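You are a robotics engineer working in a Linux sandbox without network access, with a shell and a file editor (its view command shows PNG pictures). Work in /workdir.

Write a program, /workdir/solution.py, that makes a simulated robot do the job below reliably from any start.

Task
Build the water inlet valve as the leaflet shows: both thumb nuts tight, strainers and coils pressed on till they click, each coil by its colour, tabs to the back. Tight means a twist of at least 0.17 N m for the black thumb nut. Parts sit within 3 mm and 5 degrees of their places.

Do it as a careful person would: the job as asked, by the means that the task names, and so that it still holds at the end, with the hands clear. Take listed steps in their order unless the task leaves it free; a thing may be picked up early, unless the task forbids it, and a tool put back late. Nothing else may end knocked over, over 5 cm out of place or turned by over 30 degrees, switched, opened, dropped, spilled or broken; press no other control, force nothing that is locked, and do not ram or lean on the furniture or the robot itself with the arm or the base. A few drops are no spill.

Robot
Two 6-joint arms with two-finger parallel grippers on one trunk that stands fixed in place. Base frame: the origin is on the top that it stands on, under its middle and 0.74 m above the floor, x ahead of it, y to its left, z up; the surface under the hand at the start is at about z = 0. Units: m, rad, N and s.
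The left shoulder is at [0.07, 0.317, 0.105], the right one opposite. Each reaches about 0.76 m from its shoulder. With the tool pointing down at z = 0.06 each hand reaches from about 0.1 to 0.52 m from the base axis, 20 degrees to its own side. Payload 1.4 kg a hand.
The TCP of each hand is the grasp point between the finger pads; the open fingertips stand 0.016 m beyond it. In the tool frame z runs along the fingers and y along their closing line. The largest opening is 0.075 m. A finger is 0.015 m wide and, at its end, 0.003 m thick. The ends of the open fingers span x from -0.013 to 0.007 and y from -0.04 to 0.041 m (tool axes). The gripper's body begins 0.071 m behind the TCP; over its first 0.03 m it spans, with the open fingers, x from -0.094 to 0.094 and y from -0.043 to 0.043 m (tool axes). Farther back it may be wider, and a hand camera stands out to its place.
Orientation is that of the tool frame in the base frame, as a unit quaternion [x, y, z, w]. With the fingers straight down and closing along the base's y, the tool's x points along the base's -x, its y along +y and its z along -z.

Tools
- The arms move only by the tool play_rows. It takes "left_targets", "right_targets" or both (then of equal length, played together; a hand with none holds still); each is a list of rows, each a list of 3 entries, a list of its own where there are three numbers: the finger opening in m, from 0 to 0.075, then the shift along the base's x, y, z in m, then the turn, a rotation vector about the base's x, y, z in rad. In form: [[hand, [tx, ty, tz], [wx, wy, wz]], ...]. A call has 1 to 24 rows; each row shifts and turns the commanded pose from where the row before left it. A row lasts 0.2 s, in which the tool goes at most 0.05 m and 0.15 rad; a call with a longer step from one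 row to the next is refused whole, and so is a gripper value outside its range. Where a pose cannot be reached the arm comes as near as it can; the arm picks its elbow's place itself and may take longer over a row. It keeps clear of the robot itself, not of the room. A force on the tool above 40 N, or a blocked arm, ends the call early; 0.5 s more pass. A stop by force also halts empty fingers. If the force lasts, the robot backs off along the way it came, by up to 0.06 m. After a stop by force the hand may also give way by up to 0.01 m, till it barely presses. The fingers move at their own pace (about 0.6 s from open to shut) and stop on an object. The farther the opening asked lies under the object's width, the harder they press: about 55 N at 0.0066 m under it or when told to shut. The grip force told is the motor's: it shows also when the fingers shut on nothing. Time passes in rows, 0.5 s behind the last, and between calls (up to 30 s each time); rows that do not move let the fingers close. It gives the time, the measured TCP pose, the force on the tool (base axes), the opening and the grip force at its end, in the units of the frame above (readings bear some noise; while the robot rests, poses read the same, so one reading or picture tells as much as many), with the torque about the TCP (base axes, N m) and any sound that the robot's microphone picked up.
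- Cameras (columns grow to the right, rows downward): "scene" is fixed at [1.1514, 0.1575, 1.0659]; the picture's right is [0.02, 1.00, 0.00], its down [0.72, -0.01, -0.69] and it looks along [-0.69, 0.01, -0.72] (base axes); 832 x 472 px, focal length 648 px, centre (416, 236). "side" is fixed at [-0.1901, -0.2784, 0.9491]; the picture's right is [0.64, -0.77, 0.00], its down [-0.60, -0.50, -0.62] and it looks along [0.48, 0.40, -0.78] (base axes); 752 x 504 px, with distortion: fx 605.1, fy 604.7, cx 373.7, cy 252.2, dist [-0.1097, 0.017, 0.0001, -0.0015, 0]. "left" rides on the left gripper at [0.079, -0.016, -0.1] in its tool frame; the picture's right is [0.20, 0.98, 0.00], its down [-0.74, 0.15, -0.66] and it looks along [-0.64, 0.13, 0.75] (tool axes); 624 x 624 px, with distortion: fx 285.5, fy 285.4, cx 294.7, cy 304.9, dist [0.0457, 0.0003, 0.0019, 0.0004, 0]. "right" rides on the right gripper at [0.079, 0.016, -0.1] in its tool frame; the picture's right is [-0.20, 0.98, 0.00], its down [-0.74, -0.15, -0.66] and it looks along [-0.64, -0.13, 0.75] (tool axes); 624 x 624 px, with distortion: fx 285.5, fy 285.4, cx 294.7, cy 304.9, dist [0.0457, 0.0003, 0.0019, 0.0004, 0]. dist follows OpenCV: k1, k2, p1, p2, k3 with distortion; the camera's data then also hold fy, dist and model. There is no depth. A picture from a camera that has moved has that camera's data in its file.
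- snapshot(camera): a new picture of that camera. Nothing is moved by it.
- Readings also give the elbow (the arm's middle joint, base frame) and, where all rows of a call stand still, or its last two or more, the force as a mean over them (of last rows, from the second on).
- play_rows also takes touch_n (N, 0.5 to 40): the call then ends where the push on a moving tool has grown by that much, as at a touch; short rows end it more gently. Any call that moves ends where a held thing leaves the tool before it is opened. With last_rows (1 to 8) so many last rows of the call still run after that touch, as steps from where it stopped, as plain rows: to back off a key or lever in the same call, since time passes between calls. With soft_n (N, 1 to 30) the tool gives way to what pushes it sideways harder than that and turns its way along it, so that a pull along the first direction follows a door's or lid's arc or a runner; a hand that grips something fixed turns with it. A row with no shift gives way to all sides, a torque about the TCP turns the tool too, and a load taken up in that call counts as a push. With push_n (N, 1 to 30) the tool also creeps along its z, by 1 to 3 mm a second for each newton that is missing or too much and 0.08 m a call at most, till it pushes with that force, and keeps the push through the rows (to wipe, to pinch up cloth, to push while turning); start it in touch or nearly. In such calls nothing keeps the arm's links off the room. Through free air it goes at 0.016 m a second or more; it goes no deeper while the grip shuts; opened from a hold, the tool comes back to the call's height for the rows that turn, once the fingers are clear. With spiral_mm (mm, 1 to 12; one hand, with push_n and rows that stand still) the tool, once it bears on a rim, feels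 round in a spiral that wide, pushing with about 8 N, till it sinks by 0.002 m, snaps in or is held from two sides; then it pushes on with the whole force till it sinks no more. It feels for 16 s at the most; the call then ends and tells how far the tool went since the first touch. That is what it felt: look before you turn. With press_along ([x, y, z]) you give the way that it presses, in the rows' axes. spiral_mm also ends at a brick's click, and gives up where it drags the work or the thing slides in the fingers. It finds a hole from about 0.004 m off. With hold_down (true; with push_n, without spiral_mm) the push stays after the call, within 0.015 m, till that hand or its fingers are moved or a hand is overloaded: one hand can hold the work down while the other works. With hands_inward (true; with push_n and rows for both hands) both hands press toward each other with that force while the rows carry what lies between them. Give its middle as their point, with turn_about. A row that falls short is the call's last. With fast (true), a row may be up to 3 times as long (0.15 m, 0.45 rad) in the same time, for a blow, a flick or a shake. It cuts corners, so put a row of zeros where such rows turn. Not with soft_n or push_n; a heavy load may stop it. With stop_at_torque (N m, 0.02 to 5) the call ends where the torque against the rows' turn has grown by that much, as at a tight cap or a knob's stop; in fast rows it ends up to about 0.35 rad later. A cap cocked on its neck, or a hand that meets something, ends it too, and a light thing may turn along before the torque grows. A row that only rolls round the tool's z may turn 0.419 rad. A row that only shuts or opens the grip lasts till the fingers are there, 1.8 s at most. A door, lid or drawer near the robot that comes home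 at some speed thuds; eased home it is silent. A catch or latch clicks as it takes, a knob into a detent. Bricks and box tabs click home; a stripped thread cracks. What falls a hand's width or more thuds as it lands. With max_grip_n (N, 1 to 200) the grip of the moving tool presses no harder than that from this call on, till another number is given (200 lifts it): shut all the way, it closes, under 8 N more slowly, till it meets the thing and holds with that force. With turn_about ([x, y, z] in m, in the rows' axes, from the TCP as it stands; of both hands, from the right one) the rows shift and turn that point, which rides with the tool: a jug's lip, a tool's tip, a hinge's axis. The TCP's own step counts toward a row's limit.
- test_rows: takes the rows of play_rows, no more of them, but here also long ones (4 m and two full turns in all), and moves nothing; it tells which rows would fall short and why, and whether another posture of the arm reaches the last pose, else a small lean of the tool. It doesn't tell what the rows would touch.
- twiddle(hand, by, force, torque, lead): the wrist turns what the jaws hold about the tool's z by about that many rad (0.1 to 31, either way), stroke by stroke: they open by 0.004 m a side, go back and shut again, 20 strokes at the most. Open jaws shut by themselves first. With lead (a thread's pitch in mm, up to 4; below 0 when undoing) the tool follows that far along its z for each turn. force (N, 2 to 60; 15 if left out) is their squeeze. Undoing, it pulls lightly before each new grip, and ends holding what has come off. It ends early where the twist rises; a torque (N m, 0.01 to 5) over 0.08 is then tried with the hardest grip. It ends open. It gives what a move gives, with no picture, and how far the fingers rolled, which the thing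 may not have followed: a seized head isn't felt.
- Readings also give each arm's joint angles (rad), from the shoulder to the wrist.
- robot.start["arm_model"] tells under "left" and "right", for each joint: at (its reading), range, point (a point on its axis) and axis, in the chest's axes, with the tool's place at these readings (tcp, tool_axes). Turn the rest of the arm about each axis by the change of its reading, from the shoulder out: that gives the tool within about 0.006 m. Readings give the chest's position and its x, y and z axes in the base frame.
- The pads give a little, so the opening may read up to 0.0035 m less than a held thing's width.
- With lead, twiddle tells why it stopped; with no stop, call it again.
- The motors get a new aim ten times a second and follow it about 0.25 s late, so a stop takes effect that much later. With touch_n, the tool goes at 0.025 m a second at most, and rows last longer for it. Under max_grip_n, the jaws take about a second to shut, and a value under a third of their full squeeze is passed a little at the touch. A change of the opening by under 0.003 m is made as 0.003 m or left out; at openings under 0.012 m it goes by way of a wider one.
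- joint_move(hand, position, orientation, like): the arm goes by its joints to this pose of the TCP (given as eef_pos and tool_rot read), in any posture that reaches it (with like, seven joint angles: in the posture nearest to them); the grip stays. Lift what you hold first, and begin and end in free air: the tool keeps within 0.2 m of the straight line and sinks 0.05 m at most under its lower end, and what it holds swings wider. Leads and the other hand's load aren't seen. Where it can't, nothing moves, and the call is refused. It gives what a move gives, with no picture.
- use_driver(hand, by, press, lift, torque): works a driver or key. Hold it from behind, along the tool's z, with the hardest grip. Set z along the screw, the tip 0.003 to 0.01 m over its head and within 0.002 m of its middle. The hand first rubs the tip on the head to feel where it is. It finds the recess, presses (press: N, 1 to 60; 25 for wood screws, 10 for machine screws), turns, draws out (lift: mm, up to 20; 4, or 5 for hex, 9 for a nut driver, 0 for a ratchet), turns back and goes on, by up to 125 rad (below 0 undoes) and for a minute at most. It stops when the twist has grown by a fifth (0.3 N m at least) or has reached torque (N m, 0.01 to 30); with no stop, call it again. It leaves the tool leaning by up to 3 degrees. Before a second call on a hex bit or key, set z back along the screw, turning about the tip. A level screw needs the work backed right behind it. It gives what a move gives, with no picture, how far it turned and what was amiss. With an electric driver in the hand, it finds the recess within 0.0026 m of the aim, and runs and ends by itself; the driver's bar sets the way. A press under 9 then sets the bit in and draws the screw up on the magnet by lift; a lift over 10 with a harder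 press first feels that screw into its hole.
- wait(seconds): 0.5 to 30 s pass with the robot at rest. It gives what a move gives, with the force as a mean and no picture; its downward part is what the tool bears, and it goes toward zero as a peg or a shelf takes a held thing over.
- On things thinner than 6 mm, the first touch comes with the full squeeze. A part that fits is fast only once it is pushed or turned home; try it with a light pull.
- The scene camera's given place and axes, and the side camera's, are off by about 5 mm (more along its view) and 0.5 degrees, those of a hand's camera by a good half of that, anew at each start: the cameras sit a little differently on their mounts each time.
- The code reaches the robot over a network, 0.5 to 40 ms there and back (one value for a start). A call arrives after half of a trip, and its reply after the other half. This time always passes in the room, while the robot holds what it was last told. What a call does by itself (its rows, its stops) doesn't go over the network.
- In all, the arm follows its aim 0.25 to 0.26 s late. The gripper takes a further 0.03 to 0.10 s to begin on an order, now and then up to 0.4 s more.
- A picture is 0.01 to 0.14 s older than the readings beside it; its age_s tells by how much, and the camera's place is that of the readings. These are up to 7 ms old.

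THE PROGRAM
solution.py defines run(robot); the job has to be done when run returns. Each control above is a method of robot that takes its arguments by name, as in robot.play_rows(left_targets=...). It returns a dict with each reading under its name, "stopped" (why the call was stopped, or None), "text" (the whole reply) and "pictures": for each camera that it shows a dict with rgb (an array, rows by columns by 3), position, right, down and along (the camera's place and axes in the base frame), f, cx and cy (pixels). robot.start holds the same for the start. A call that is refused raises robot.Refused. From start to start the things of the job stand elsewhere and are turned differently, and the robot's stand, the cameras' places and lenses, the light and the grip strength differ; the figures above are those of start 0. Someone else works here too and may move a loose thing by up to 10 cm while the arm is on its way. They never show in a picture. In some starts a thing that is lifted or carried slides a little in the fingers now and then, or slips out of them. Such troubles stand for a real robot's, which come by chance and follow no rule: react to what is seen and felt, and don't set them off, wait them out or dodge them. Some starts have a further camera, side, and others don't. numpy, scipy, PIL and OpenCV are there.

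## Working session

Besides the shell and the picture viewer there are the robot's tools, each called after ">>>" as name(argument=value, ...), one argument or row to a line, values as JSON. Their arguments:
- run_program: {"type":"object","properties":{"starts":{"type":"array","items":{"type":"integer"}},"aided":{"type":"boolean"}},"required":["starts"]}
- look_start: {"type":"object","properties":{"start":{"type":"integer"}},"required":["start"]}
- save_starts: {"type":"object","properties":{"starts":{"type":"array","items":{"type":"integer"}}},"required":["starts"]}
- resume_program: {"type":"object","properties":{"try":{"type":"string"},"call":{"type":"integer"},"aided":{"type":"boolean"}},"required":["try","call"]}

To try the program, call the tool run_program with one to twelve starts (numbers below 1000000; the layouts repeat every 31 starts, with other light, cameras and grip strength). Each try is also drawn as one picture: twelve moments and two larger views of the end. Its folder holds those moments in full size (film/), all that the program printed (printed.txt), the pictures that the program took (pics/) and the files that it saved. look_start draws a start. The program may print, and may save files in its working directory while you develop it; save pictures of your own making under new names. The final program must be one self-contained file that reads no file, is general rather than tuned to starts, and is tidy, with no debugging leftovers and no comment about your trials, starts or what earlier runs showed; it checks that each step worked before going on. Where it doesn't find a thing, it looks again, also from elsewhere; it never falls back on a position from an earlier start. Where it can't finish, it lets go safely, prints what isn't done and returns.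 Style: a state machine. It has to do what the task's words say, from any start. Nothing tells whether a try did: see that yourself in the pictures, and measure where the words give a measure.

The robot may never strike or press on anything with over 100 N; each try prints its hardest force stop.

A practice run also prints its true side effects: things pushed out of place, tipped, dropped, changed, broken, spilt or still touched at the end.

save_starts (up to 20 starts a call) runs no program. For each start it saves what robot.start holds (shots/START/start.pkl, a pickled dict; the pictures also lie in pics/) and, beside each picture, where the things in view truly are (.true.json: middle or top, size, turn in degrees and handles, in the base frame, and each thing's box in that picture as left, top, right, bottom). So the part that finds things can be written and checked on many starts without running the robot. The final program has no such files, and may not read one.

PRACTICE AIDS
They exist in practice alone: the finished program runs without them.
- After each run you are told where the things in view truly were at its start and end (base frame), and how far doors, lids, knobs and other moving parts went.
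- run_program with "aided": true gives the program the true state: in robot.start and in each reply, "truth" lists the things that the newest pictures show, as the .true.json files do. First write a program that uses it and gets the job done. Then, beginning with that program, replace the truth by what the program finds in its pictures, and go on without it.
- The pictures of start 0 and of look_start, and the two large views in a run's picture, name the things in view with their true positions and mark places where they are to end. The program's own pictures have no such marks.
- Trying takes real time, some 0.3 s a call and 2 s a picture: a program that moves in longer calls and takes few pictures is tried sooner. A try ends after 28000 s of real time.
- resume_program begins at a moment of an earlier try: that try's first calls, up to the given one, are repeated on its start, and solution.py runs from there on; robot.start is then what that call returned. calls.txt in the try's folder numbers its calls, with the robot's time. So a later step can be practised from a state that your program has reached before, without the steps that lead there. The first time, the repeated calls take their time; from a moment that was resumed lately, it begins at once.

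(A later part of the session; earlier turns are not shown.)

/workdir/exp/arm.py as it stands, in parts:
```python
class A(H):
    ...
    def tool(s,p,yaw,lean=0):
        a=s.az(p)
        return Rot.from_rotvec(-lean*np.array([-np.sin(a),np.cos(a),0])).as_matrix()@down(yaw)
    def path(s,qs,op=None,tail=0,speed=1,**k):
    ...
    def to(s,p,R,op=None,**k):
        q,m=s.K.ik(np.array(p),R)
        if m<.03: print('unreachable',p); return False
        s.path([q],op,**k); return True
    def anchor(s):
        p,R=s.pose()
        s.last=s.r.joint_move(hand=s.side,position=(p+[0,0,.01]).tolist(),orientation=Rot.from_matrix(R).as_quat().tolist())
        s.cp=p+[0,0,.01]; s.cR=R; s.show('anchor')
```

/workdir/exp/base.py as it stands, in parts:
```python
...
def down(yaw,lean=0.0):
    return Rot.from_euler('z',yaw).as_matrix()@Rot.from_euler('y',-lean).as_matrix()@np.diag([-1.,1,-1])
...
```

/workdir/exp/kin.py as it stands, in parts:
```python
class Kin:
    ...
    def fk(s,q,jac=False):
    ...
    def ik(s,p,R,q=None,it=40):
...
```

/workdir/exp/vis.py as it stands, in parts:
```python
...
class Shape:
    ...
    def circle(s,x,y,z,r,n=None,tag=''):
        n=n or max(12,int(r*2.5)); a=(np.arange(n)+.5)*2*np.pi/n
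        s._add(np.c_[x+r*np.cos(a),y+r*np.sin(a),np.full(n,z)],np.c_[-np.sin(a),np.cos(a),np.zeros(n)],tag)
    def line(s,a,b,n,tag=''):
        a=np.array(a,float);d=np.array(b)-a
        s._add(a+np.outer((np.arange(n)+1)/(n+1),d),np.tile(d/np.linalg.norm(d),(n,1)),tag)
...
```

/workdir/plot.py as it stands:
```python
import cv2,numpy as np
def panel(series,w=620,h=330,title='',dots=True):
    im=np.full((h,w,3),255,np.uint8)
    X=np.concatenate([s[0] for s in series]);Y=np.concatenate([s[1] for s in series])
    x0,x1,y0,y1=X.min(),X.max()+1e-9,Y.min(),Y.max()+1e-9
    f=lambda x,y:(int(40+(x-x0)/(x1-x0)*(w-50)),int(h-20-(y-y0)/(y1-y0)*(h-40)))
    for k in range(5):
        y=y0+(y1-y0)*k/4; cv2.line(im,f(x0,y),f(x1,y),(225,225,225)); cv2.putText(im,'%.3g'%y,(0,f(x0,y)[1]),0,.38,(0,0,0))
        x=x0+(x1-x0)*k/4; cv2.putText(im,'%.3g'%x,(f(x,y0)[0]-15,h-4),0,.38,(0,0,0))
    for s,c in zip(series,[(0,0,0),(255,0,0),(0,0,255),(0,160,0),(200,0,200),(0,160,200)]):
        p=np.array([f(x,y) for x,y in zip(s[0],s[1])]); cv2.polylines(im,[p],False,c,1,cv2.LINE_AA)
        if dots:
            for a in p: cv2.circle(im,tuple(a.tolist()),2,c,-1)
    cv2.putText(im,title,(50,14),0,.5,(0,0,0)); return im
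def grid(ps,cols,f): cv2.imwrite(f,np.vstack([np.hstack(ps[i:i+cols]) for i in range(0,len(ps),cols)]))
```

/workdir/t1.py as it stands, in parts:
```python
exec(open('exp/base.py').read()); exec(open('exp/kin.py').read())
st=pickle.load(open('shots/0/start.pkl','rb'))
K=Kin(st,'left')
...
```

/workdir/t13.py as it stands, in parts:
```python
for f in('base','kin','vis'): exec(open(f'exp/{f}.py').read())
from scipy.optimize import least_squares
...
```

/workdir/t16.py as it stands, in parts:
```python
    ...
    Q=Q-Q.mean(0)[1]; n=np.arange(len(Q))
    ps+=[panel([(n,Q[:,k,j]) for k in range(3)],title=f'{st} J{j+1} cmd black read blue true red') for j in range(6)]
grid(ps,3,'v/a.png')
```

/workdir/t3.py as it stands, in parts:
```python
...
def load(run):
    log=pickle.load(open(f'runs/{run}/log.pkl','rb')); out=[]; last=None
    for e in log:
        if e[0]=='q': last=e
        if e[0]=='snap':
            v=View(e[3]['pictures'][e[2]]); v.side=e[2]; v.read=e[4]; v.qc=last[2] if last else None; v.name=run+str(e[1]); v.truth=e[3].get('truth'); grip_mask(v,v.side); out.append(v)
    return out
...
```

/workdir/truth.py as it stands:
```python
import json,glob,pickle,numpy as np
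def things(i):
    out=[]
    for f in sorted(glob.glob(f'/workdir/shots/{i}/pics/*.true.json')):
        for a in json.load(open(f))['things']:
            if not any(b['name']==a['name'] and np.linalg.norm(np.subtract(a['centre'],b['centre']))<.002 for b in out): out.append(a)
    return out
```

```bash
cd /workdir && cat > t18.py <<'E'
import pickle,numpy as np
from plot import *
np.set_printoptions(precision=2,suppress=True,linewidth=160)
ps=[]
for st in(0,3):
    o=pickle.load(open(f'runs/008_start{st}/out.pkl','rb'))
    Q=np.degrees(o['stair']); Q=Q-Q[0,0]; n=np.arange(len(Q))
    ps+=[panel([(n,Q[:,k,j]) for k in range(2)],title=f'{st} J{j+1}') for j in range(6)]
    for k in('d1','d2'): print(st,k,np.degrees(o[k]).mean(0),np.degrees(o[k]).std(0))
    for sl in(slice(0,12),slice(12,24)): print(st,'ramp',np.degrees(o['ramp'][sl]).mean(0),np.degrees(o['ramp'][sl]).std(0))
    if st==0:
        P=o['pulse']; P[:,1:]=np.degrees(P[:,1:]); print(P[:24])
        for az,r,yaw,t,q in o['test']:
            if t=='ik' or 'short' in t and 'none' not in t.lower(): print(az,r,yaw,t[:150].replace('\n',' '),q if t=='ik' else '')
        print(o['test'][-1][3])
grid(ps,3,'v/a.png')
E
python3 t18.py
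```

```text
0 d1 [ 0.28  0.26 -0.07  0.25  0.3   0.16] [0.12 0.1  0.12 0.2  0.29 0.23]
0 d2 [0.26 0.06 0.11 0.08 0.21 0.27] [0.1  0.08 0.08 0.07 0.09 0.1 ]
0 ramp [-0.09 -0.75 -0.79  0.8  -0.61 -0.43] [0.09 0.14 0.16 0.13 0.06 0.07]
0 ramp [ 0.77  1.06  0.89 -0.64  1.06  0.94] [0.12 0.06 0.07 0.08 0.08 0.14]
[[ 0.9   0.25  0.02  0.05  0.04  0.07  0.01]
 [ 1.02  0.1  -0.    0.    0.    0.01 -0.01]
 [ 1.15  0.1  -0.01 -0.02  0.01  0.01 -0.01]
 [ 1.27  0.2   0.01  0.   -0.01 -0.01  0.07]
 [ 1.4   0.21 -0.03  0.    0.03  0.01 -0.01]
 [ 1.52  0.38  0.03  0.01 -0.02  0.09  0.15]
 [ 1.65  0.3  -0.01 -0.03 -0.    0.01  0.08]
 [ 1.77  0.27 -0.01  0.01  0.02  0.03  0.17]
 [ 1.9   0.3   0.3  -0.06  0.15  0.01  0.15]
 [ 2.02  0.33 -0.01  0.01  0.02  0.11  0.2 ]
 [ 2.15  0.36  0.32 -0.1   0.17  0.1   0.18]
 [ 2.27  0.36  0.31 -0.17  0.2   0.05  0.22]
 [-0.9   0.17 -0.01  0.12  0.01  0.02  0.  ]
 [-1.02  0.01  0.02  0.12  0.03  0.01  0.  ]
 [-1.15  0.    0.    0.01  0.03 -0.01 -0.  ]
 [-1.27  0.   -0.03  0.06 -0.02 -0.    0.  ]
 [-1.4  -0.   -0.03  0.22  0.   -0.01 -0.  ]
 [-1.52  0.02 -0.06  0.09  0.02 -0.01  0.01]
 [-1.65  0.03 -0.21  0.31 -0.03 -0.    0.01]
 [-1.77 -0.01 -0.3   0.57 -0.11  0.01  0.04]
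 [-1.9  -0.04 -0.52  0.69 -0.16  0.02 -0.06]
 [-2.02  0.02 -0.27  0.48 -0.03 -0.03  0.01]
 [-2.15 -0.01 -0.53  0.77 -0.17  0.02  0.03]
 [-2.27  0.01 -0.67  0.86 -0.23 -0.01 -0.04]]
-1.9 0.11 -1.9 left hand would fall short: row 9 (row 9: the arm would meet the robot's body; short by 0.099 m and 0.0 rad; no clear posture reaches the last pose fr 
-1.9 0.11 -1.3 left hand would fall short: row 9 (row 9: the arm would meet the robot's body; short by 0.083 m and 0.0 rad; no clear posture reaches the last pose fr 
-1.9 0.11 -0.6 left hand would fall short: row 9 (row 9: the arm would meet the robot's body; short by 0.061 m and 0.0 rad; no clear posture reaches the last pose fr 
-1.9 0.11 0 left hand would fall short: row 9 (row 9: the arm would meet the robot's body; short by 0.075 m and 0.0 rad; no clear posture reaches the last pose fr 
-1.9 0.11 0.6 left hand would fall short: row 9 (row 9: the arm would meet the robot's body; short by 0.055 m and 0.0 rad; no clear posture reaches the last pose fr 
-1.9 0.11 1.3 left hand would fall short: row 9 (row 9: the arm would meet the robot's body; short by 0.094 m and 0.0 rad; no clear posture reaches the last pose fr 
-1.9 0.11 1.9 left hand would fall short: row 9 (row 9: the arm would meet the robot's body; short by 0.1 m and 0.0 rad; no clear posture reaches the last pose from 
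-1.9 0.14 -1.9 left hand would fall short: row 9 (row 9: the arm would meet the robot's body; short by 0.056 m and 0.0 rad; no clear posture reaches the last pose fr 
-1.9 0.14 -1.3 left hand would fall short: row 9 (row 9: the arm would meet the robot's body; short by 0.054 m and 0.0 rad; no clear posture reaches the last pose fr 
-1.9 0.14 -0.6 left hand would fall short: row 9 (row 9: the arm would meet the robot's body; short by 0.028 m and 0.0 rad; no clear posture reaches the last pose fr 
-1.9 0.14 0 left hand would fall short: row 9 (row 9: the arm would meet the robot's body; short by 0.047 m and 0.0 rad; no clear posture reaches the last pose fr 
-1.9 0.14 0.6 left hand would fall short: row 9 (row 9: the arm would meet the robot's body; short by 0.03 m and 0.0 rad; no clear posture reaches the last pose fro 
-1.9 0.14 1.3 left hand would fall short: row 9 (row 9: the arm would meet the robot's body; short by 0.055 m and 0.0 rad; no clear posture reaches the last pose fr 
-1.9 0.14 1.9 left hand would fall short: row 9 (row 9: the arm would meet the robot's body; short by 0.053 m and 0.0 rad; no clear posture reaches the last pose fr 
-1.9 0.17 -0.6 left hand would fall short: row 8, 9 (row 8: the arm would meet the robot's body; short by 0.029 m and 0.279 rad; another posture of the arm reaches t 
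-1.9 0.17 0 left hand would fall short: row 8, 9 (row 8: the arm would meet the robot's body; short by 0.012 m and 0.087 rad; no clear posture reaches the last po 
-1.9 0.17 0.6 left hand would fall short: row 9 (row 9: the arm would meet the robot's body; short by 0.045 m and 0.0 rad; no clear posture reaches the last pose fr 
-1.9 0.17 1.9 left hand would fall short: row 9 (row 9: the arm would meet the robot's body; short by 0.014 m and 0.0 rad; no clear posture reaches the last pose fr 
-1.9 0.2 -1.3 left hand would fall short: row 7, 8, 9 (row 7: the arm would meet the robot's body; short by 0.011 m and 0.105 rad; another posture of the arm reache 
-1.9 0.2 -0.6 left hand would fall short: row 8, 9 (row 8: the arm would meet the robot's body; short by 0.034 m and 0.279 rad; no clear posture reaches the last po 
-1.9 0.2 0 left hand would fall short: row 7, 8, 9 (row 7: the arm would meet the robot's body; short by 0.017 m and 0.105 rad; no clear posture reaches the last 
-1.9 0.2 0.6 left hand would fall short: row 8, 9 (row 8: the arm would meet the robot's body; short by 0.027 m and 0.122 rad; no clear posture reaches the last po 
-1.9 0.2 1.3 left hand would fall short: row 9 (row 9: the arm would meet the robot's body; short by 0.039 m and 0.0 rad; no clear posture reaches the last pose fr 
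-1.9 0.24 -1.9 left hand would fall short: row 7, 8, 9 (row 7: the arm would meet the robot's body; short by 0.036 m and 0.349 rad; no clear posture reaches the last 
-1.9 0.24 -1.3 left hand would fall short: row 7, 8, 9 (row 7: the arm would meet the robot's body; short by 0.023 m and 0.192 rad; no clear posture reaches the last 
-1.9 0.24 -0.6 left hand would fall short: row 7, 8, 9 (row 7: the arm would meet the robot's body; short by 0.045 m and 0.314 rad; no clear posture reaches the last 
-1.9 0.24 0 left hand would fall short: row 7, 8, 9 (row 7: the arm would meet the robot's body; short by 0.021 m and 0.122 rad; no clear posture reaches the last 
-1.9 0.24 0.6 left hand would fall short: row 8, 9 (row 8: the arm would meet the robot's body; short by 0.053 m and 0.209 rad; no clear posture reaches the last po 
-1.9 0.24 1.3 left hand would fall short: row 8, 9 (row 8: the arm would meet the robot's body; short by 0.045 m and 0.105 rad; no clear posture reaches the last po 
-1.9 0.24 1.9 left hand would fall short: row 8, 9 (row 8: the arm would meet the robot's body; short by 0.019 m and 0.017 rad; no clear posture reaches the last po 
-0.8 0.11 -1.9 left hand would fall short: row 9 (row 9: the arm would meet the robot's body; short by 0.098 m and 0.0 rad; no clear posture reaches the last pose fr 
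-0.8 0.11 -1.3 left hand would fall short: row 9 (row 9: the arm would meet the robot's body; short by 0.086 m and 0.0 rad; no clear posture reaches the last pose fr 
-0.8 0.11 -0.6 left hand would fall short: row 9 (row 9: the arm would meet the robot's body; short by 0.063 m and 0.0 rad; no clear posture reaches the last pose fr 
-0.8 0.11 0 left hand would fall short: row 9 (row 9: the arm would meet the robot's body; short by 0.074 m and 0.0 rad; no clear posture reaches the last pose fr 
-0.8 0.11 1.3 left hand would fall short: row 9 (row 9: the arm would meet the robot's body; short by 0.093 m and 0.0 rad; no clear posture reaches the last pose fr 
-0.8 0.11 1.9 left hand would fall short: row 9 (row 9: the arm would meet the robot's body; short by 0.101 m and 0.0 rad; no clear posture reaches the last pose fr 
-0.8 0.14 -1.9 left hand would fall short: row 9 (row 9: the arm would meet the robot's body; short by 0.019 m and 0.0 rad; no clear posture reaches the last pose fr 
-0.8 0.14 -0.6 left hand would fall short: row 9 (row 9: the arm would meet the robot's body; short by 0.03 m and 0.0 rad; no clear posture reaches the last pose fro 
-0.8 0.14 0 left hand would fall short: row 9 (row 9: the arm would meet the robot's body; short by 0.047 m and 0.0 rad; no clear posture reaches the last pose fr 
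1.5 0.11 -1.9 left hand would fall short: row 9 (row 9: the arm would meet the robot's body; short by 0.1 m and 0.0 rad; no clear posture reaches the last pose from 
1.5 0.11 -1.3 left hand would fall short: row 9 (row 9: the arm would meet the robot's body; short by 0.094 m and 0.0 rad; no clear posture reaches the last pose fr 
1.5 0.11 -0.6 left hand would fall short: row 9 (row 9: the arm would meet the robot's body; short by 0.064 m and 0.0 rad; no clear posture reaches the last pose fr 
1.5 0.11 0 left hand would fall short: row 9 (row 9: the arm would meet the robot's body; short by 0.076 m and 0.0 rad; no clear posture reaches the last pose fr 
1.5 0.11 0.6 left hand would fall short: row 9 (row 9: the arm would meet the robot's body; short by 0.055 m and 0.0 rad; no clear posture reaches the last pose fr 
1.5 0.11 1.3 left hand would fall short: row 9 (row 9: the arm would meet the robot's body; short by 0.098 m and 0.017 rad; no clear posture reaches the last pose  
1.5 0.11 1.9 left hand would fall short: row 8, 9 (row 8: the arm would meet the robot's body; short by 0.004 m and 0.052 rad; no clear posture reaches the last po 
1.5 0.14 -1.9 left hand would fall short: row 9 (row 9: the arm would meet the robot's body; short by 0.056 m and 0.0 rad; no clear posture reaches the last pose fr 
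1.5 0.14 -1.3 left hand would fall short: row 9 (row 9: the arm would meet the robot's body; short by 0.056 m and 0.0 rad; no clear posture reaches the last pose fr 
1.5 0.14 -0.6 left hand would fall short: row 9 (row 9: the arm would meet the robot's body; short by 0.034 m and 0.0 rad; no clear posture reaches the last pose fr 
1.5 0.14 0 left hand would fall short: row 9 (row 9: the arm would meet the robot's body; short by 0.048 m and 0.0 rad; no clear posture reaches the last pose fr 
1.5 0.14 1.3 left hand would fall short: row 9 (row 9: the arm would meet the robot's body; short by 0.054 m and 0.0 rad; no clear posture reaches the last pose fr 
1.5 0.14 1.9 left hand would fall short: row 9 (row 9: the arm would meet the robot's body; short by 0.055 m and 0.0 rad; no clear posture reaches the last pose fr 
1.5 0.17 1.9 left hand would fall short: row 9 (row 9: the arm would meet the robot's body; short by 0.014 m and 0.0 rad; no clear posture reaches the last pose fr 
every row is in reach
3 d1 [ 0.08  0.29  0.16 -0.06  0.1  -0.03] [0.15 0.09 0.14 0.13 0.28 0.21]
3 d2 [ 0.1   0.01  0.27 -0.06  0.12  0.04] [0.09 0.09 0.1  0.07 0.08 0.12]
3 ramp [-0.34 -0.91 -0.49  0.44 -0.68 -0.53] [0.11 0.18 0.24 0.19 0.07 0.14]
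3 ramp [ 0.6   0.98  1.19 -0.71  0.92  0.72] [0.15 0.17 0.18 0.1  0.11 0.15]
```

View /workdir/v/a.png

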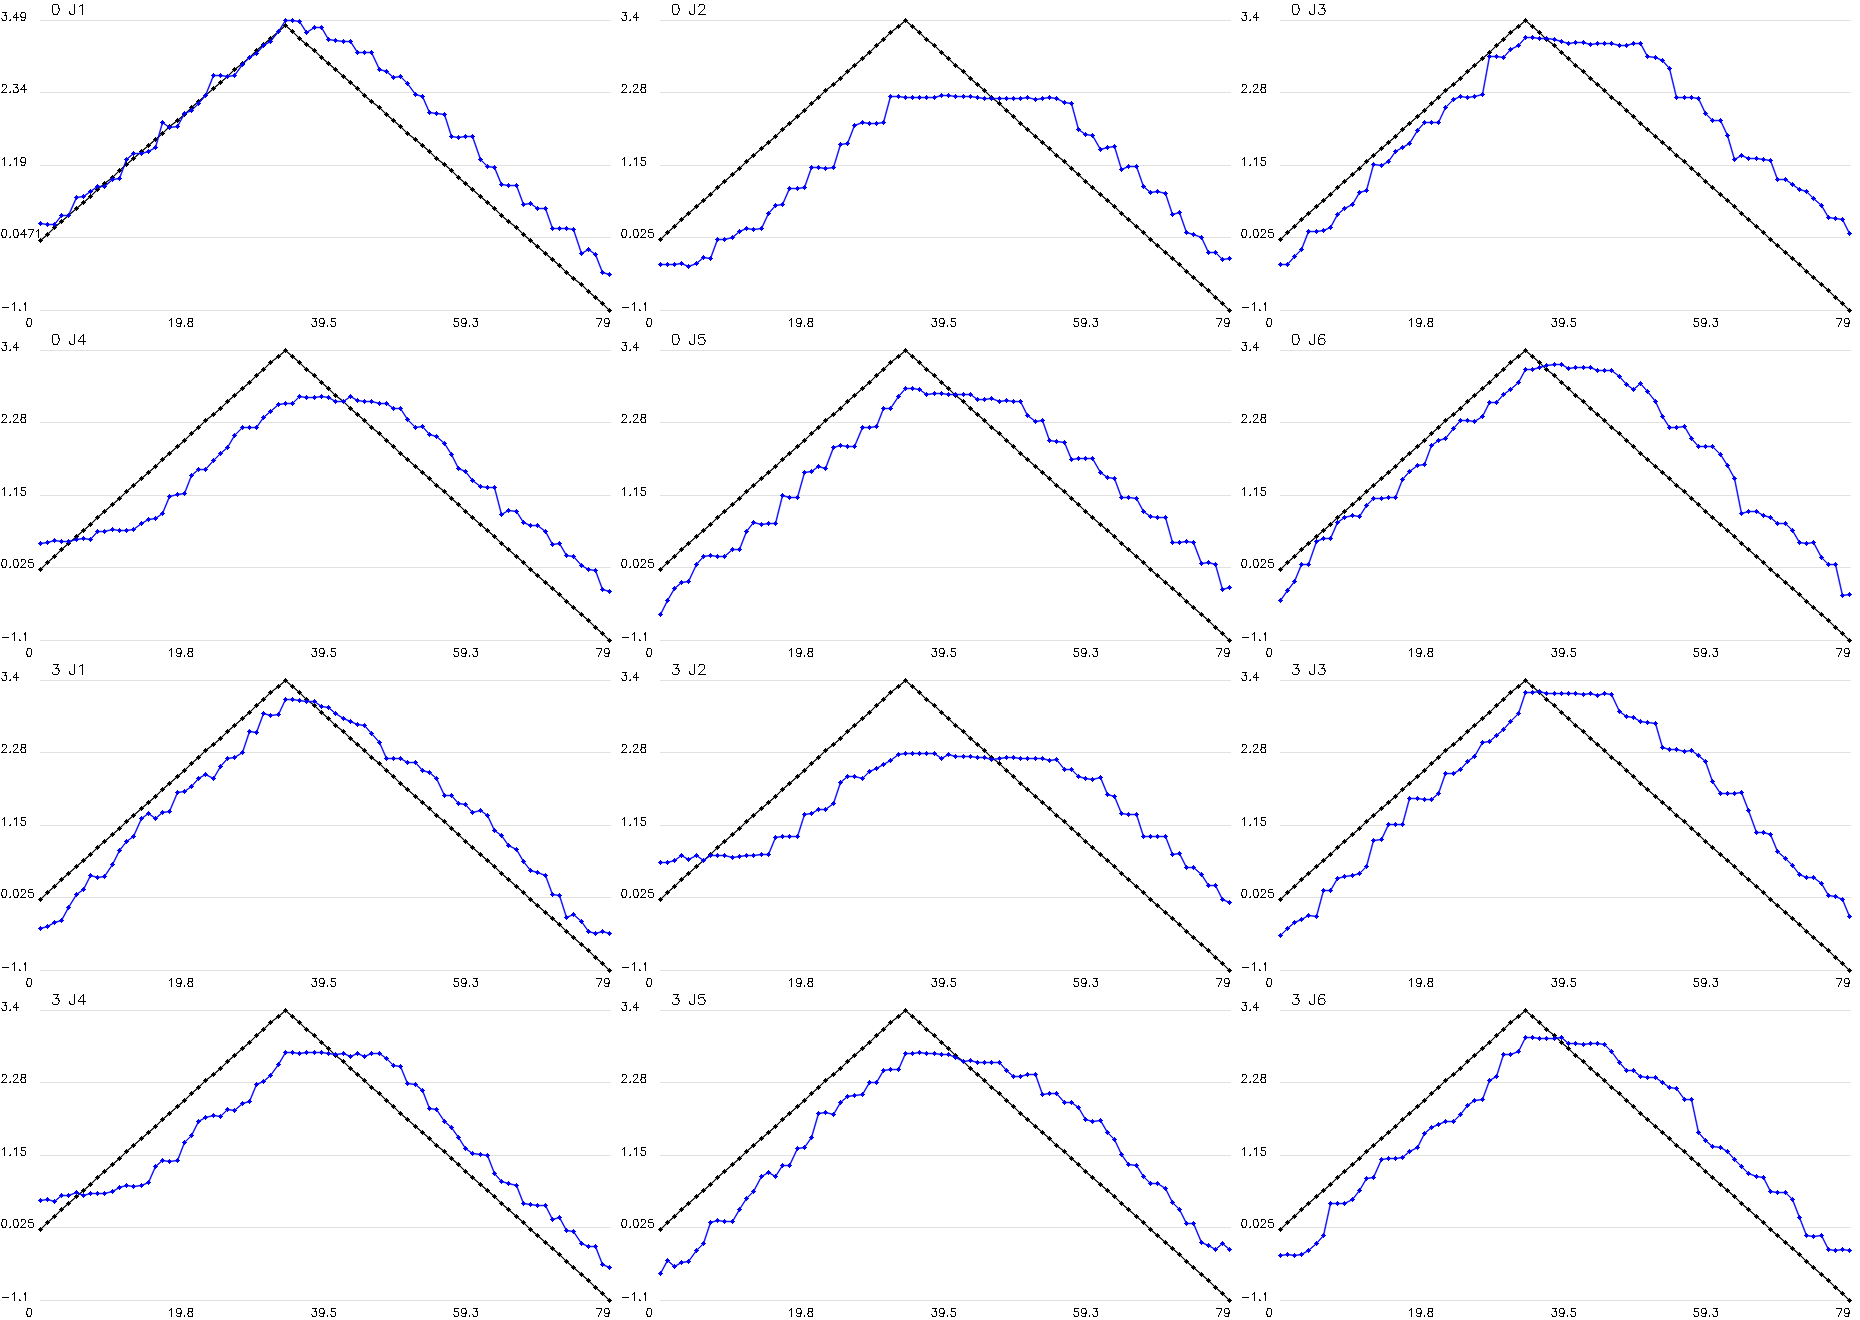

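```bash
cd /workdir && cat > t19.py <<'E'
from truth import things
import numpy as np
for i in range(31):
    T=things(i); g=lambda n:[a for a in T if a['name']==n]
    v=g('valve body')[0]; B='L' if v['centre'][1]>.05 else 'R'
    def ra(a,s): d=np.array(a['centre'][:2])-[.06,.3*s]; return f"{np.hypot(*d):.2f}@{np.arctan2(d[1],d[0]):.1f}"
    b=1 if B=='L' else -1
    print(i,B,'v',np.round(v['centre'][:2],2),int(v['yaw']),ra(v,b),'| dia',[ra(a,1) for a in g('diaphragm')],'| pl',[ra(a,-1) for a in g('clamp plate')],'nut',[ra(a,-1)[:4] for a in g('black thumb nut')],'coil',[ra(a,-1)[:4] for n in('red','white','blue') for a in g(n+' coil')],'str',[ra(a,1)[:4] for a in g('strainer')])
E
python3 t19.py | tr -d "'"
```

```text
0 L v [0.33 0.18] -162 0.30@-0.4 | dia [0.18@0.9, 0.26@1.2, 0.22@0.4] | pl [0.35@0.6] nut [0.44, 0.40] coil [0.28, 0.23, 0.33] str [0.38, 0.35]
1 L v [0.25 0.19] -158 0.22@-0.5 | dia [0.19@1.3, 0.32@1.0, 0.22@0.4] | pl [0.36@0.6] nut [0.44, 0.40] coil [0.28, 0.22, 0.34] str [0.38, 0.35]
2 R v [ 0.26 -0.08] 34 0.30@0.8 | dia [0.12@0.5, 0.17@0.5, 0.22@-0.8] | pl [0.25@-0.2] nut [0.31, 0.32] coil [0.13, 0.22, 0.15] str [0.30, 0.32]
3 L v [0.32 0.2 ] -145 0.28@-0.4 | dia [0.33@1.0, 0.21@1.4, 0.22@0.4] | pl [0.36@0.6] nut [0.44, 0.40] coil [0.25, 0.24, 0.34] str [0.38, 0.35]
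4 L v [0.27 0.19] 5 0.24@-0.5 | dia [0.35@1.3, 0.31@0.9, 0.22@0.4] | pl [0.36@0.6] nut [0.44, 0.40] coil [0.27, 0.24, 0.34] str [0.38, 0.35]
5 L v [0.25 0.17] -21 0.23@-0.6 | dia [0.34@1.3, 0.32@0.9, 0.22@0.4] | pl [0.36@0.6] nut [0.44, 0.40] coil [0.29, 0.20, 0.34] str [0.38, 0.35]
6 L v [0.3 0.2] -7 0.26@-0.4 | dia [0.22@1.4, 0.14@1.2, 0.22@0.4] | pl [0.36@0.6] nut [0.44, 0.40] coil [0.25, 0.19, 0.34] str [0.38, 0.35]
7 L v [0.26 0.18] 43 0.24@-0.5 | dia [0.23@1.0, 0.33@0.9, 0.22@0.4] | pl [0.36@0.6] nut [0.44, 0.40] coil [0.28, 0.20, 0.34] str [0.38, 0.35]
8 R v [ 0.25 -0.08] -149 0.29@0.9 | dia [0.13@0.6, 0.17@-0.6, 0.22@-0.8] | pl [0.24@-0.2] nut [0.30, 0.31] coil [0.16, 0.19, 0.14] str [0.30, 0.32]
9 R v [ 0.23 -0.05] 178 0.30@1.0 | dia [0.09@0.8, 0.12@-1.2, 0.22@-0.8] | pl [0.25@-0.2] nut [0.31, 0.32] coil [0.17, 0.23, 0.15] str [0.30, 0.32]
10 L v [0.34 0.16] 22 0.31@-0.5 | dia [0.23@0.7, 0.31@1.4, 0.22@0.4] | pl [0.36@0.6] nut [0.44, 0.40] coil [0.25, 0.23, 0.34] str [0.38, 0.35]
11 L v [0.24 0.2 ] 24 0.21@-0.5 | dia [0.28@1.0, 0.25@0.7, 0.22@0.4] | pl [0.36@0.6] nut [0.44, 0.40] coil [0.28, 0.24, 0.34] str [0.38, 0.35]
12 L v [0.32 0.18] 16 0.29@-0.5 | dia [0.37@1.0, 0.32@1.2, 0.22@0.4] | pl [0.36@0.6] nut [0.44, 0.40] coil [0.30, 0.22, 0.34] str [0.38, 0.35]
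13 L v [0.32 0.18] 17 0.29@-0.4 | dia [0.16@1.6, 0.14@1.0, 0.22@0.4] | pl [0.36@0.6] nut [0.44, 0.40] coil [0.28, 0.22, 0.34] str [0.38, 0.35]
14 L v [0.3  0.18] 29 0.27@-0.4 | dia [0.19@1.2, 0.16@0.8, 0.22@0.4] | pl [0.36@0.6] nut [0.44, 0.40] coil [0.28, 0.23, 0.34] str [0.38, 0.35]
15 R v [ 0.24 -0.08] -23 0.29@0.9 | dia [0.15@-0.3, 0.14@-1.9, 0.22@-0.8] | pl [0.25@-0.2] nut [0.31, 0.32] coil [0.16, 0.19, 0.15] str [0.30, 0.32]
16 L v [0.25 0.18] 150 0.22@-0.5 | dia [0.25@0.7, 0.24@1.0, 0.22@0.4] | pl [0.36@0.6] nut [0.44, 0.40] coil [0.28, 0.24, 0.34] str [0.38, 0.35]
17 R v [ 0.22 -0.08] -136 0.28@0.9 | dia [0.12@-0.3, 0.15@-0.8, 0.22@-0.8] | pl [0.25@-0.2] nut [0.31, 0.32] coil [0.16, 0.15, 0.15] str [0.30, 0.32]
18 L v [0.34 0.2 ] -32 0.30@-0.4 | dia [0.23@1.5, 0.31@1.0, 0.22@0.4] | pl [0.36@0.6] nut [0.44, 0.40] coil [0.24, 0.20, 0.34] str [0.38, 0.35]
19 R v [ 0.27 -0.05] -178 0.33@0.9 | dia [0.12@0.1, 0.23@0.5, 0.22@-0.5] | pl [0.29@0.1] nut [0.36, 0.35] coil [0.19, 0.18, 0.21] str [0.34, 0.35]
20 L v [0.34 0.19] -39 0.30@-0.4 | dia [0.19@1.5, 0.18@1.0, 0.22@0.4] | pl [0.36@0.6] nut [0.45, 0.40] coil [0.30, 0.24, 0.34] str [0.38, 0.35]
21 L v [0.3  0.21] 3 0.26@-0.4 | dia [0.17@1.3, 0.25@0.7, 0.22@0.4] | pl [0.36@0.6] nut [0.44, 0.40] coil [0.27, 0.24, 0.34] str [0.38, 0.35]
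22 L v [0.34 0.2 ] 27 0.29@-0.3 | dia [0.19@1.4, 0.30@0.9, 0.22@0.4] | pl [0.36@0.6] nut [0.44, 0.40] coil [0.27, 0.19, 0.34] str [0.38, 0.35]
23 R v [ 0.29 -0.07] -26 0.32@0.8 | dia [0.10@-0.9, 0.22@-0.4, 0.25@-0.7] | pl [0.30@-0.2] nut [0.36, 0.37] coil [0.19, 0.26, 0.20] str [0.34, 0.37]
24 L v [0.3  0.18] -171 0.27@-0.5 | dia [0.15@1.5, 0.22@0.7, 0.22@0.4] | pl [0.36@0.6] nut [0.44, 0.40] coil [0.26, 0.23, 0.34] str [0.38, 0.35]
25 L v [0.32 0.23] -3 0.27@-0.3 | dia [0.13@1.0, 0.30@0.8, 0.22@0.4] | pl [0.36@0.6] nut [0.44, 0.40] coil [0.30, 0.23, 0.34] str [0.38, 0.35]
26 R v [ 0.24 -0.04] -159 0.31@1.0 | dia [0.10@0.8, 0.12@-0.9, 0.22@-0.8] | pl [0.25@-0.2] nut [0.31, 0.32] coil [0.17, 0.16, 0.15] str [0.30, 0.32]
27 R v [ 0.29 -0.14] -152 0.28@0.6 | dia [0.18@0.1, 0.19@-0.9, 0.41@-0.6] | pl [0.31@-0.3] nut [0.36, 0.38] coil [0.18, 0.28, 0.20] str [0.27, 0.34]
28 L v [0.29 0.21] 176 0.25@-0.4 | dia [0.17@1.1, 0.35@1.2, 0.22@0.4] | pl [0.36@0.6] nut [0.44, 0.40] coil [0.28, 0.24, 0.34] str [0.38, 0.35]
29 L v [0.33 0.21] -8 0.29@-0.3 | dia [0.26@0.7, 0.17@1.5, 0.22@0.4] | pl [0.36@0.6] nut [0.44, 0.40] coil [0.29, 0.23, 0.34] str [0.38, 0.35]
30 L v [0.28 0.2 ] -164 0.24@-0.4 | dia [0.33@1.3, 0.22@1.4, 0.22@0.4] | pl [0.36@0.6] nut [0.44, 0.40] coil [0.25, 0.21, 0.34] str [0.38, 0.35]
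```

```bash
cd /workdir && python3 -c "
import pickle
o=pickle.load(open('runs/008_start0/out.pkl','rb'))
for az,r,yaw,t,q in o['test']:
    if az==-.8 and r<.15 and yaw in(0,.6,1.3): print(r,yaw,t)
"; ls runs/008_start0/film | head -3
```

```text
0.11 0 left hand would fall short: row 9 (row 9: the arm would meet the robot's body; short by 0.074 m and 0.0 rad; no clear posture reaches the last pose from here; it does with the tool turned by [0.384, 0.367, 0.0] rad about the base axes)
0.11 0.6 every row is in reach
0.11 1.3 left hand would fall short: row 9 (row 9: the arm would meet the robot's body; short by 0.093 m and 0.0 rad; no clear posture reaches the last pose from here; it does with the tool turned by [0.07, 0.244, 0.0] rad about the base axes)
0.14 0 left hand would fall short: row 9 (row 9: the arm would meet the robot's body; short by 0.047 m and 0.0 rad; no clear posture reaches the last pose from here; it does with the tool turned by [0.192, 0.175, 0.0] rad about the base axes)
0.14 0.6 every row is in reach
0.14 1.3 every row is in reach
00_0s.png
01_16s.png
02_36s.png
```

>>> look_start(
  start=9,
)

```text
t: 0.0
left_eef_pos: [0.3964, 0.2938, 0.1086]
left_tool_rot: [0.0, 1.0, -0.005, -0.003]
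left_wrist_force: [-0.3, -0.1, 0.3]
left_ft_torque: [-0.03, 0.03, 0.0]
left_finger_gap: 0.0749
left_gripper_force: 0.1
left_joint angles: [0.012, 0.429, 0.0, 1.37, 1.351, 1.56, 0.012]
left_elbow: [0.19, 0.2981, 0.3449]
right_eef_pos: [0.3966, -0.2945, 0.1231]
right_tool_rot: [0.003, 1.0, 0.006, -0.01]
right_wrist_force: [-0.1, 0.0, -0.8]
right_ft_torque: [0.0, -0.05, 0.01]
right_finger_gap: 0.0749
right_gripper_force: 0.1
right_joint angles: [0.009, 0.445, 0.0, 1.29, 1.426, 1.559, 0.014]
right_elbow: [0.194, -0.299, 0.343]
chest position: [-0.0, 0.0001, 0.105]
chest axes: [[1.0, 0.0, 0.0], [0.0, 1.0, 0.0], [0.0, 0.0, 1.0]]
pictures: runs/009_start9/pics/000_scene.png, runs/009_start9/pics/000_right.png, runs/009_start9/pics/000_left.png, runs/009_start9/pics/000_side.png
```

View /workdir/runs/009_start9/pics/000_scene.png

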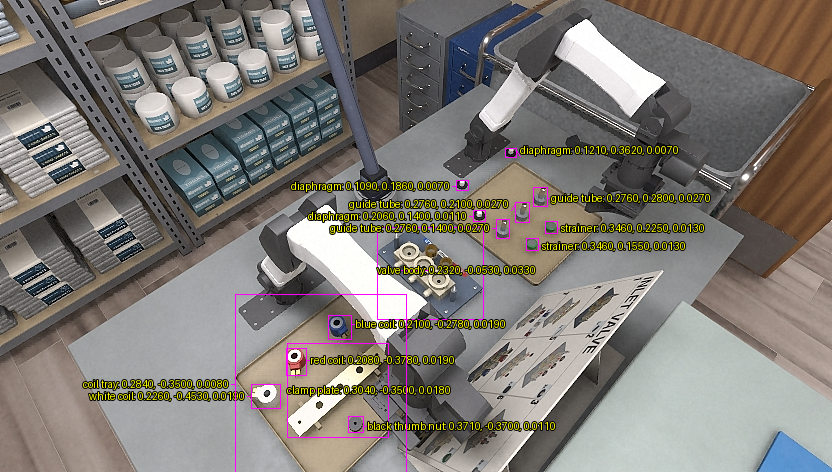

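```bash
cd /workdir && cat > exp/e6.py <<'E'
def run(robot):
    L=A(robot,'left'); L.anchor(); K=L.K; rng=np.random.default_rng(0); rec=[]
    Rr=A(robot,'right'); Rr.anchor(); p=np.array([.25,-.5,.16]); Rr.to(p,Rr.tool(p,Rr.az(p),.2))
    p=np.array([.33,.3,.14]); q0,m=K.ik(p,L.tool(p,0)); L.path([q0],tail=2)
    while len(rec)<1300:
        near=len(rec)<1000
        az=rng.uniform(-1.4,1.8) if near else rng.uniform(-2.4,-1.1); r=rng.uniform(.07,.19) if near else rng.uniform(.15,.3); yaw=rng.uniform(-1.9,1.9); lean=rng.choice([0,rng.uniform(-.7,.7)],p=[.3,.7])
        if near and lean*np.cos(yaw)>.1: continue
        u=np.array([np.cos(az),np.sin(az),0]); p=np.r_[L.base,0]+r*u+[0,0,rng.uniform(.02,.07)]; R=down(az+yaw,lean); q,m=K.ik(p,R)
        if m<.02: continue
        if near: pu=np.r_[L.base+.24*u[:2],p[2]]
        else: a2=-.9; pu=np.r_[L.base+r*np.array([np.cos(a2),np.sin(a2)]),p[2]]
        qu,m=K.ik(pu,R if near else down(a2+yaw,lean))
        if m<.02: continue
        cp,cR=L.cp,L.cR; rr=[]; Q=[qu+(q-qu)*i/15 for i in range(16)]
        for qq in [q0+(qu-q0)*i/5 for i in range(1,5)]+Q:
            pp,RR=K.fk(qq); rr.append([.075,(pp-cp).tolist(),Rot.from_matrix(RR@cR.T).as_rotvec().tolist()]); cp,cR=pp,RR
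        rec.append((az,r,yaw,lean,np.array(Q),robot.test_rows(left_targets=rr)['text']))
        if len(rec)%100==0: pickle.dump(rec,open('out.pkl','wb'))
E
cat exp/base.py exp/kin.py exp/arm.py exp/e6.py > solution.py
```

```text
(no output)
```

>>> run_program(
  starts=[0],
  aided=true,
)

```text
start 0: the program ran to its end; ended at 45 s after 1304 calls; force stops 0; side effects: none; picture: runs/010_start0/film.png
truly, at the start (base frame, m): valve body middle [0.334, 0.183, 0.033], turned -162.0 degrees; diaphragm middle [0.167, 0.442, 0.007], turned 27.0 degrees; guide tube middle [0.326, 0.53, 0.027], turned -90.0 degrees; diaphragm middle [0.164, 0.538, 0.007], turned -103.0 degrees; guide tube middle [0.326, 0.46, 0.027], turned -90.0 degrees; diaphragm middle [0.256, 0.39, 0.011], turned -90.0 degrees; guide tube middle [0.326, 0.39, 0.027], turned -90.0 degrees; clamp plate middle [0.349, -0.1, 0.018], turned -89.0 degrees; black thumb nut middle [0.414, -0.039, 0.011], turned -89.0 degrees; strainer middle [0.396, 0.475, 0.013], turned -90.0 degrees; black thumb nut middle [0.416, -0.119, 0.011], turned -89.0 degrees; strainer middle [0.396, 0.405, 0.013], turned -90.0 degrees; red coil middle [0.254, -0.103, 0.019], turned -89.0 degrees; white coil middle [0.262, -0.185, 0.019], turned -142.0 degrees; blue coil middle [0.253, -0.031, 0.019], turned -89.0 degrees; seal tray middle [0.334, 0.46, 0.007], turned -90.0 degrees
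truly, at the end (base frame, m): valve body middle [0.334, 0.183, 0.033], turned -162.0 degrees; diaphragm middle [0.167, 0.442, 0.007], turned 27.0 degrees; guide tube middle [0.326, 0.53, 0.027], turned -90.0 degrees; diaphragm middle [0.164, 0.538, 0.007], turned -103.0 degrees; guide tube middle [0.326, 0.46, 0.027], turned -90.0 degrees; diaphragm middle [0.256, 0.39, 0.011], turned -90.0 degrees; guide tube middle [0.326, 0.39, 0.027], turned -90.0 degrees; clamp plate middle [0.349, -0.1, 0.018], turned -89.0 degrees; black thumb nut middle [0.414, -0.039, 0.011], turned -89.0 degrees; strainer middle [0.396, 0.475, 0.013], turned -90.0 degrees; black thumb nut middle [0.416, -0.119, 0.011], turned -89.0 degrees; strainer middle [0.396, 0.405, 0.013], turned -90.0 degrees; red coil middle [0.254, -0.103, 0.019], turned -89.0 degrees; white coil middle [0.262, -0.185, 0.019], turned -142.0 degrees; blue coil middle [0.253, -0.031, 0.019], turned -89.0 degrees; seal tray middle [0.334, 0.46, 0.007], turned -90.0 degrees
anchor left t 1.3 cmd [0.1584 0.5382 0.1352] err mm [-1.6 -2.4 -5.8] deg [-0.6884  0.2264  0.0048] F [-0.9, -2.0, -3.2] gap 0.0749 None
anchor right t 2.1 cmd [ 0.3954 -0.2948  0.1384] err mm [ 0.4  0.4 -3.7] deg [ 0.001  -0.115   0.1141] F [-5.1, 0.5, -4.1] gap 0.0749 None
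```

```bash
cd /workdir && cat > t20.py <<'E'
for f in('base','kin','vis'): exec(open(f'exp/{f}.py').read())
import re
K=Kin(pickle.load(open('shots/0/start.pkl','rb')),'left')
rec=pickle.load(open('runs/010_start0/out.pkl','rb')); out=[]
for az,r,yaw,lean,Q,t in rec:
    m=re.search(r'row (\d+): ([^;]*); short by ([\d.]+) m and ([\d.]+) rad',t)
    if m:
        i=int(m[1])-5
        if i<1 or 'body' not in m[2]: out.append((az,yaw,lean,None,None,m[2])); continue
        a,b=K.fk(Q[i-1])[0],K.fk(Q[i])[0]; f=np.clip(1-float(m[3])/np.linalg.norm(a-b),0,1); q=Q[i-1]+f*(Q[i]-Q[i-1]); out.append((az,yaw,lean,q,1,t))
    else: out.append((az,yaw,lean,Q[-1],0,t))
pickle.dump(out,open('body.pkl','wb'))
from collections import Counter
print(Counter([o[4] for o in out]),Counter([o[5] for o in out if o[4] is None]))
im=np.full((900,1800,3),255,np.uint8)
for k,(az,yaw,lean,q,hit,t) in enumerate(out):
    if q is None: continue
    p,R=K.fk(q); r=np.linalg.norm(p[:2]-[.06,.3])
    col=(0,0,255) if hit else (0,160,0)
    if k<1000:
        if lean==0: cv2.circle(im,(int(300+yaw*140),int(440-(r-.06)*2200)),3,col,-1); cv2.circle(im,(int(900+az*140),int(440-(r-.06)*2200)),3,col,-1); cv2.circle(im,(int(1250+(p[2]-.02)*9000),int(440-(r-.06)*2200)),3,col,-1)
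        else:
            g=p-R[:,2]*.1; rg=np.linalg.norm(g[:2]-[.06,.3]); cv2.circle(im,(int(300+yaw*140),int(890-(rg-.06)*2200)),3,col,-1); cv2.circle(im,(int(900+lean*np.cos(yaw)*300),int(890-(r-.06)*2200)),3,col,-1)
    else: cv2.circle(im,(int(1500+p[0]*1500),int(880-(p[1]+.02)*1500)),3,col,-1)
for r in(.1,.15,.2):
    for y0 in(440,890): y=int(y0-(r-.06)*2200); cv2.line(im,(0,y),(1200,y),(200,200,200)); cv2.putText(im,str(r),(0,y),0,.5,0)
cv2.imwrite('v/a.png',im)
E
python3 t20.py
```

```text
Counter({1: 666, 0: 615, None: 19}) Counter({"the arm would meet the robot's body": 19})
```

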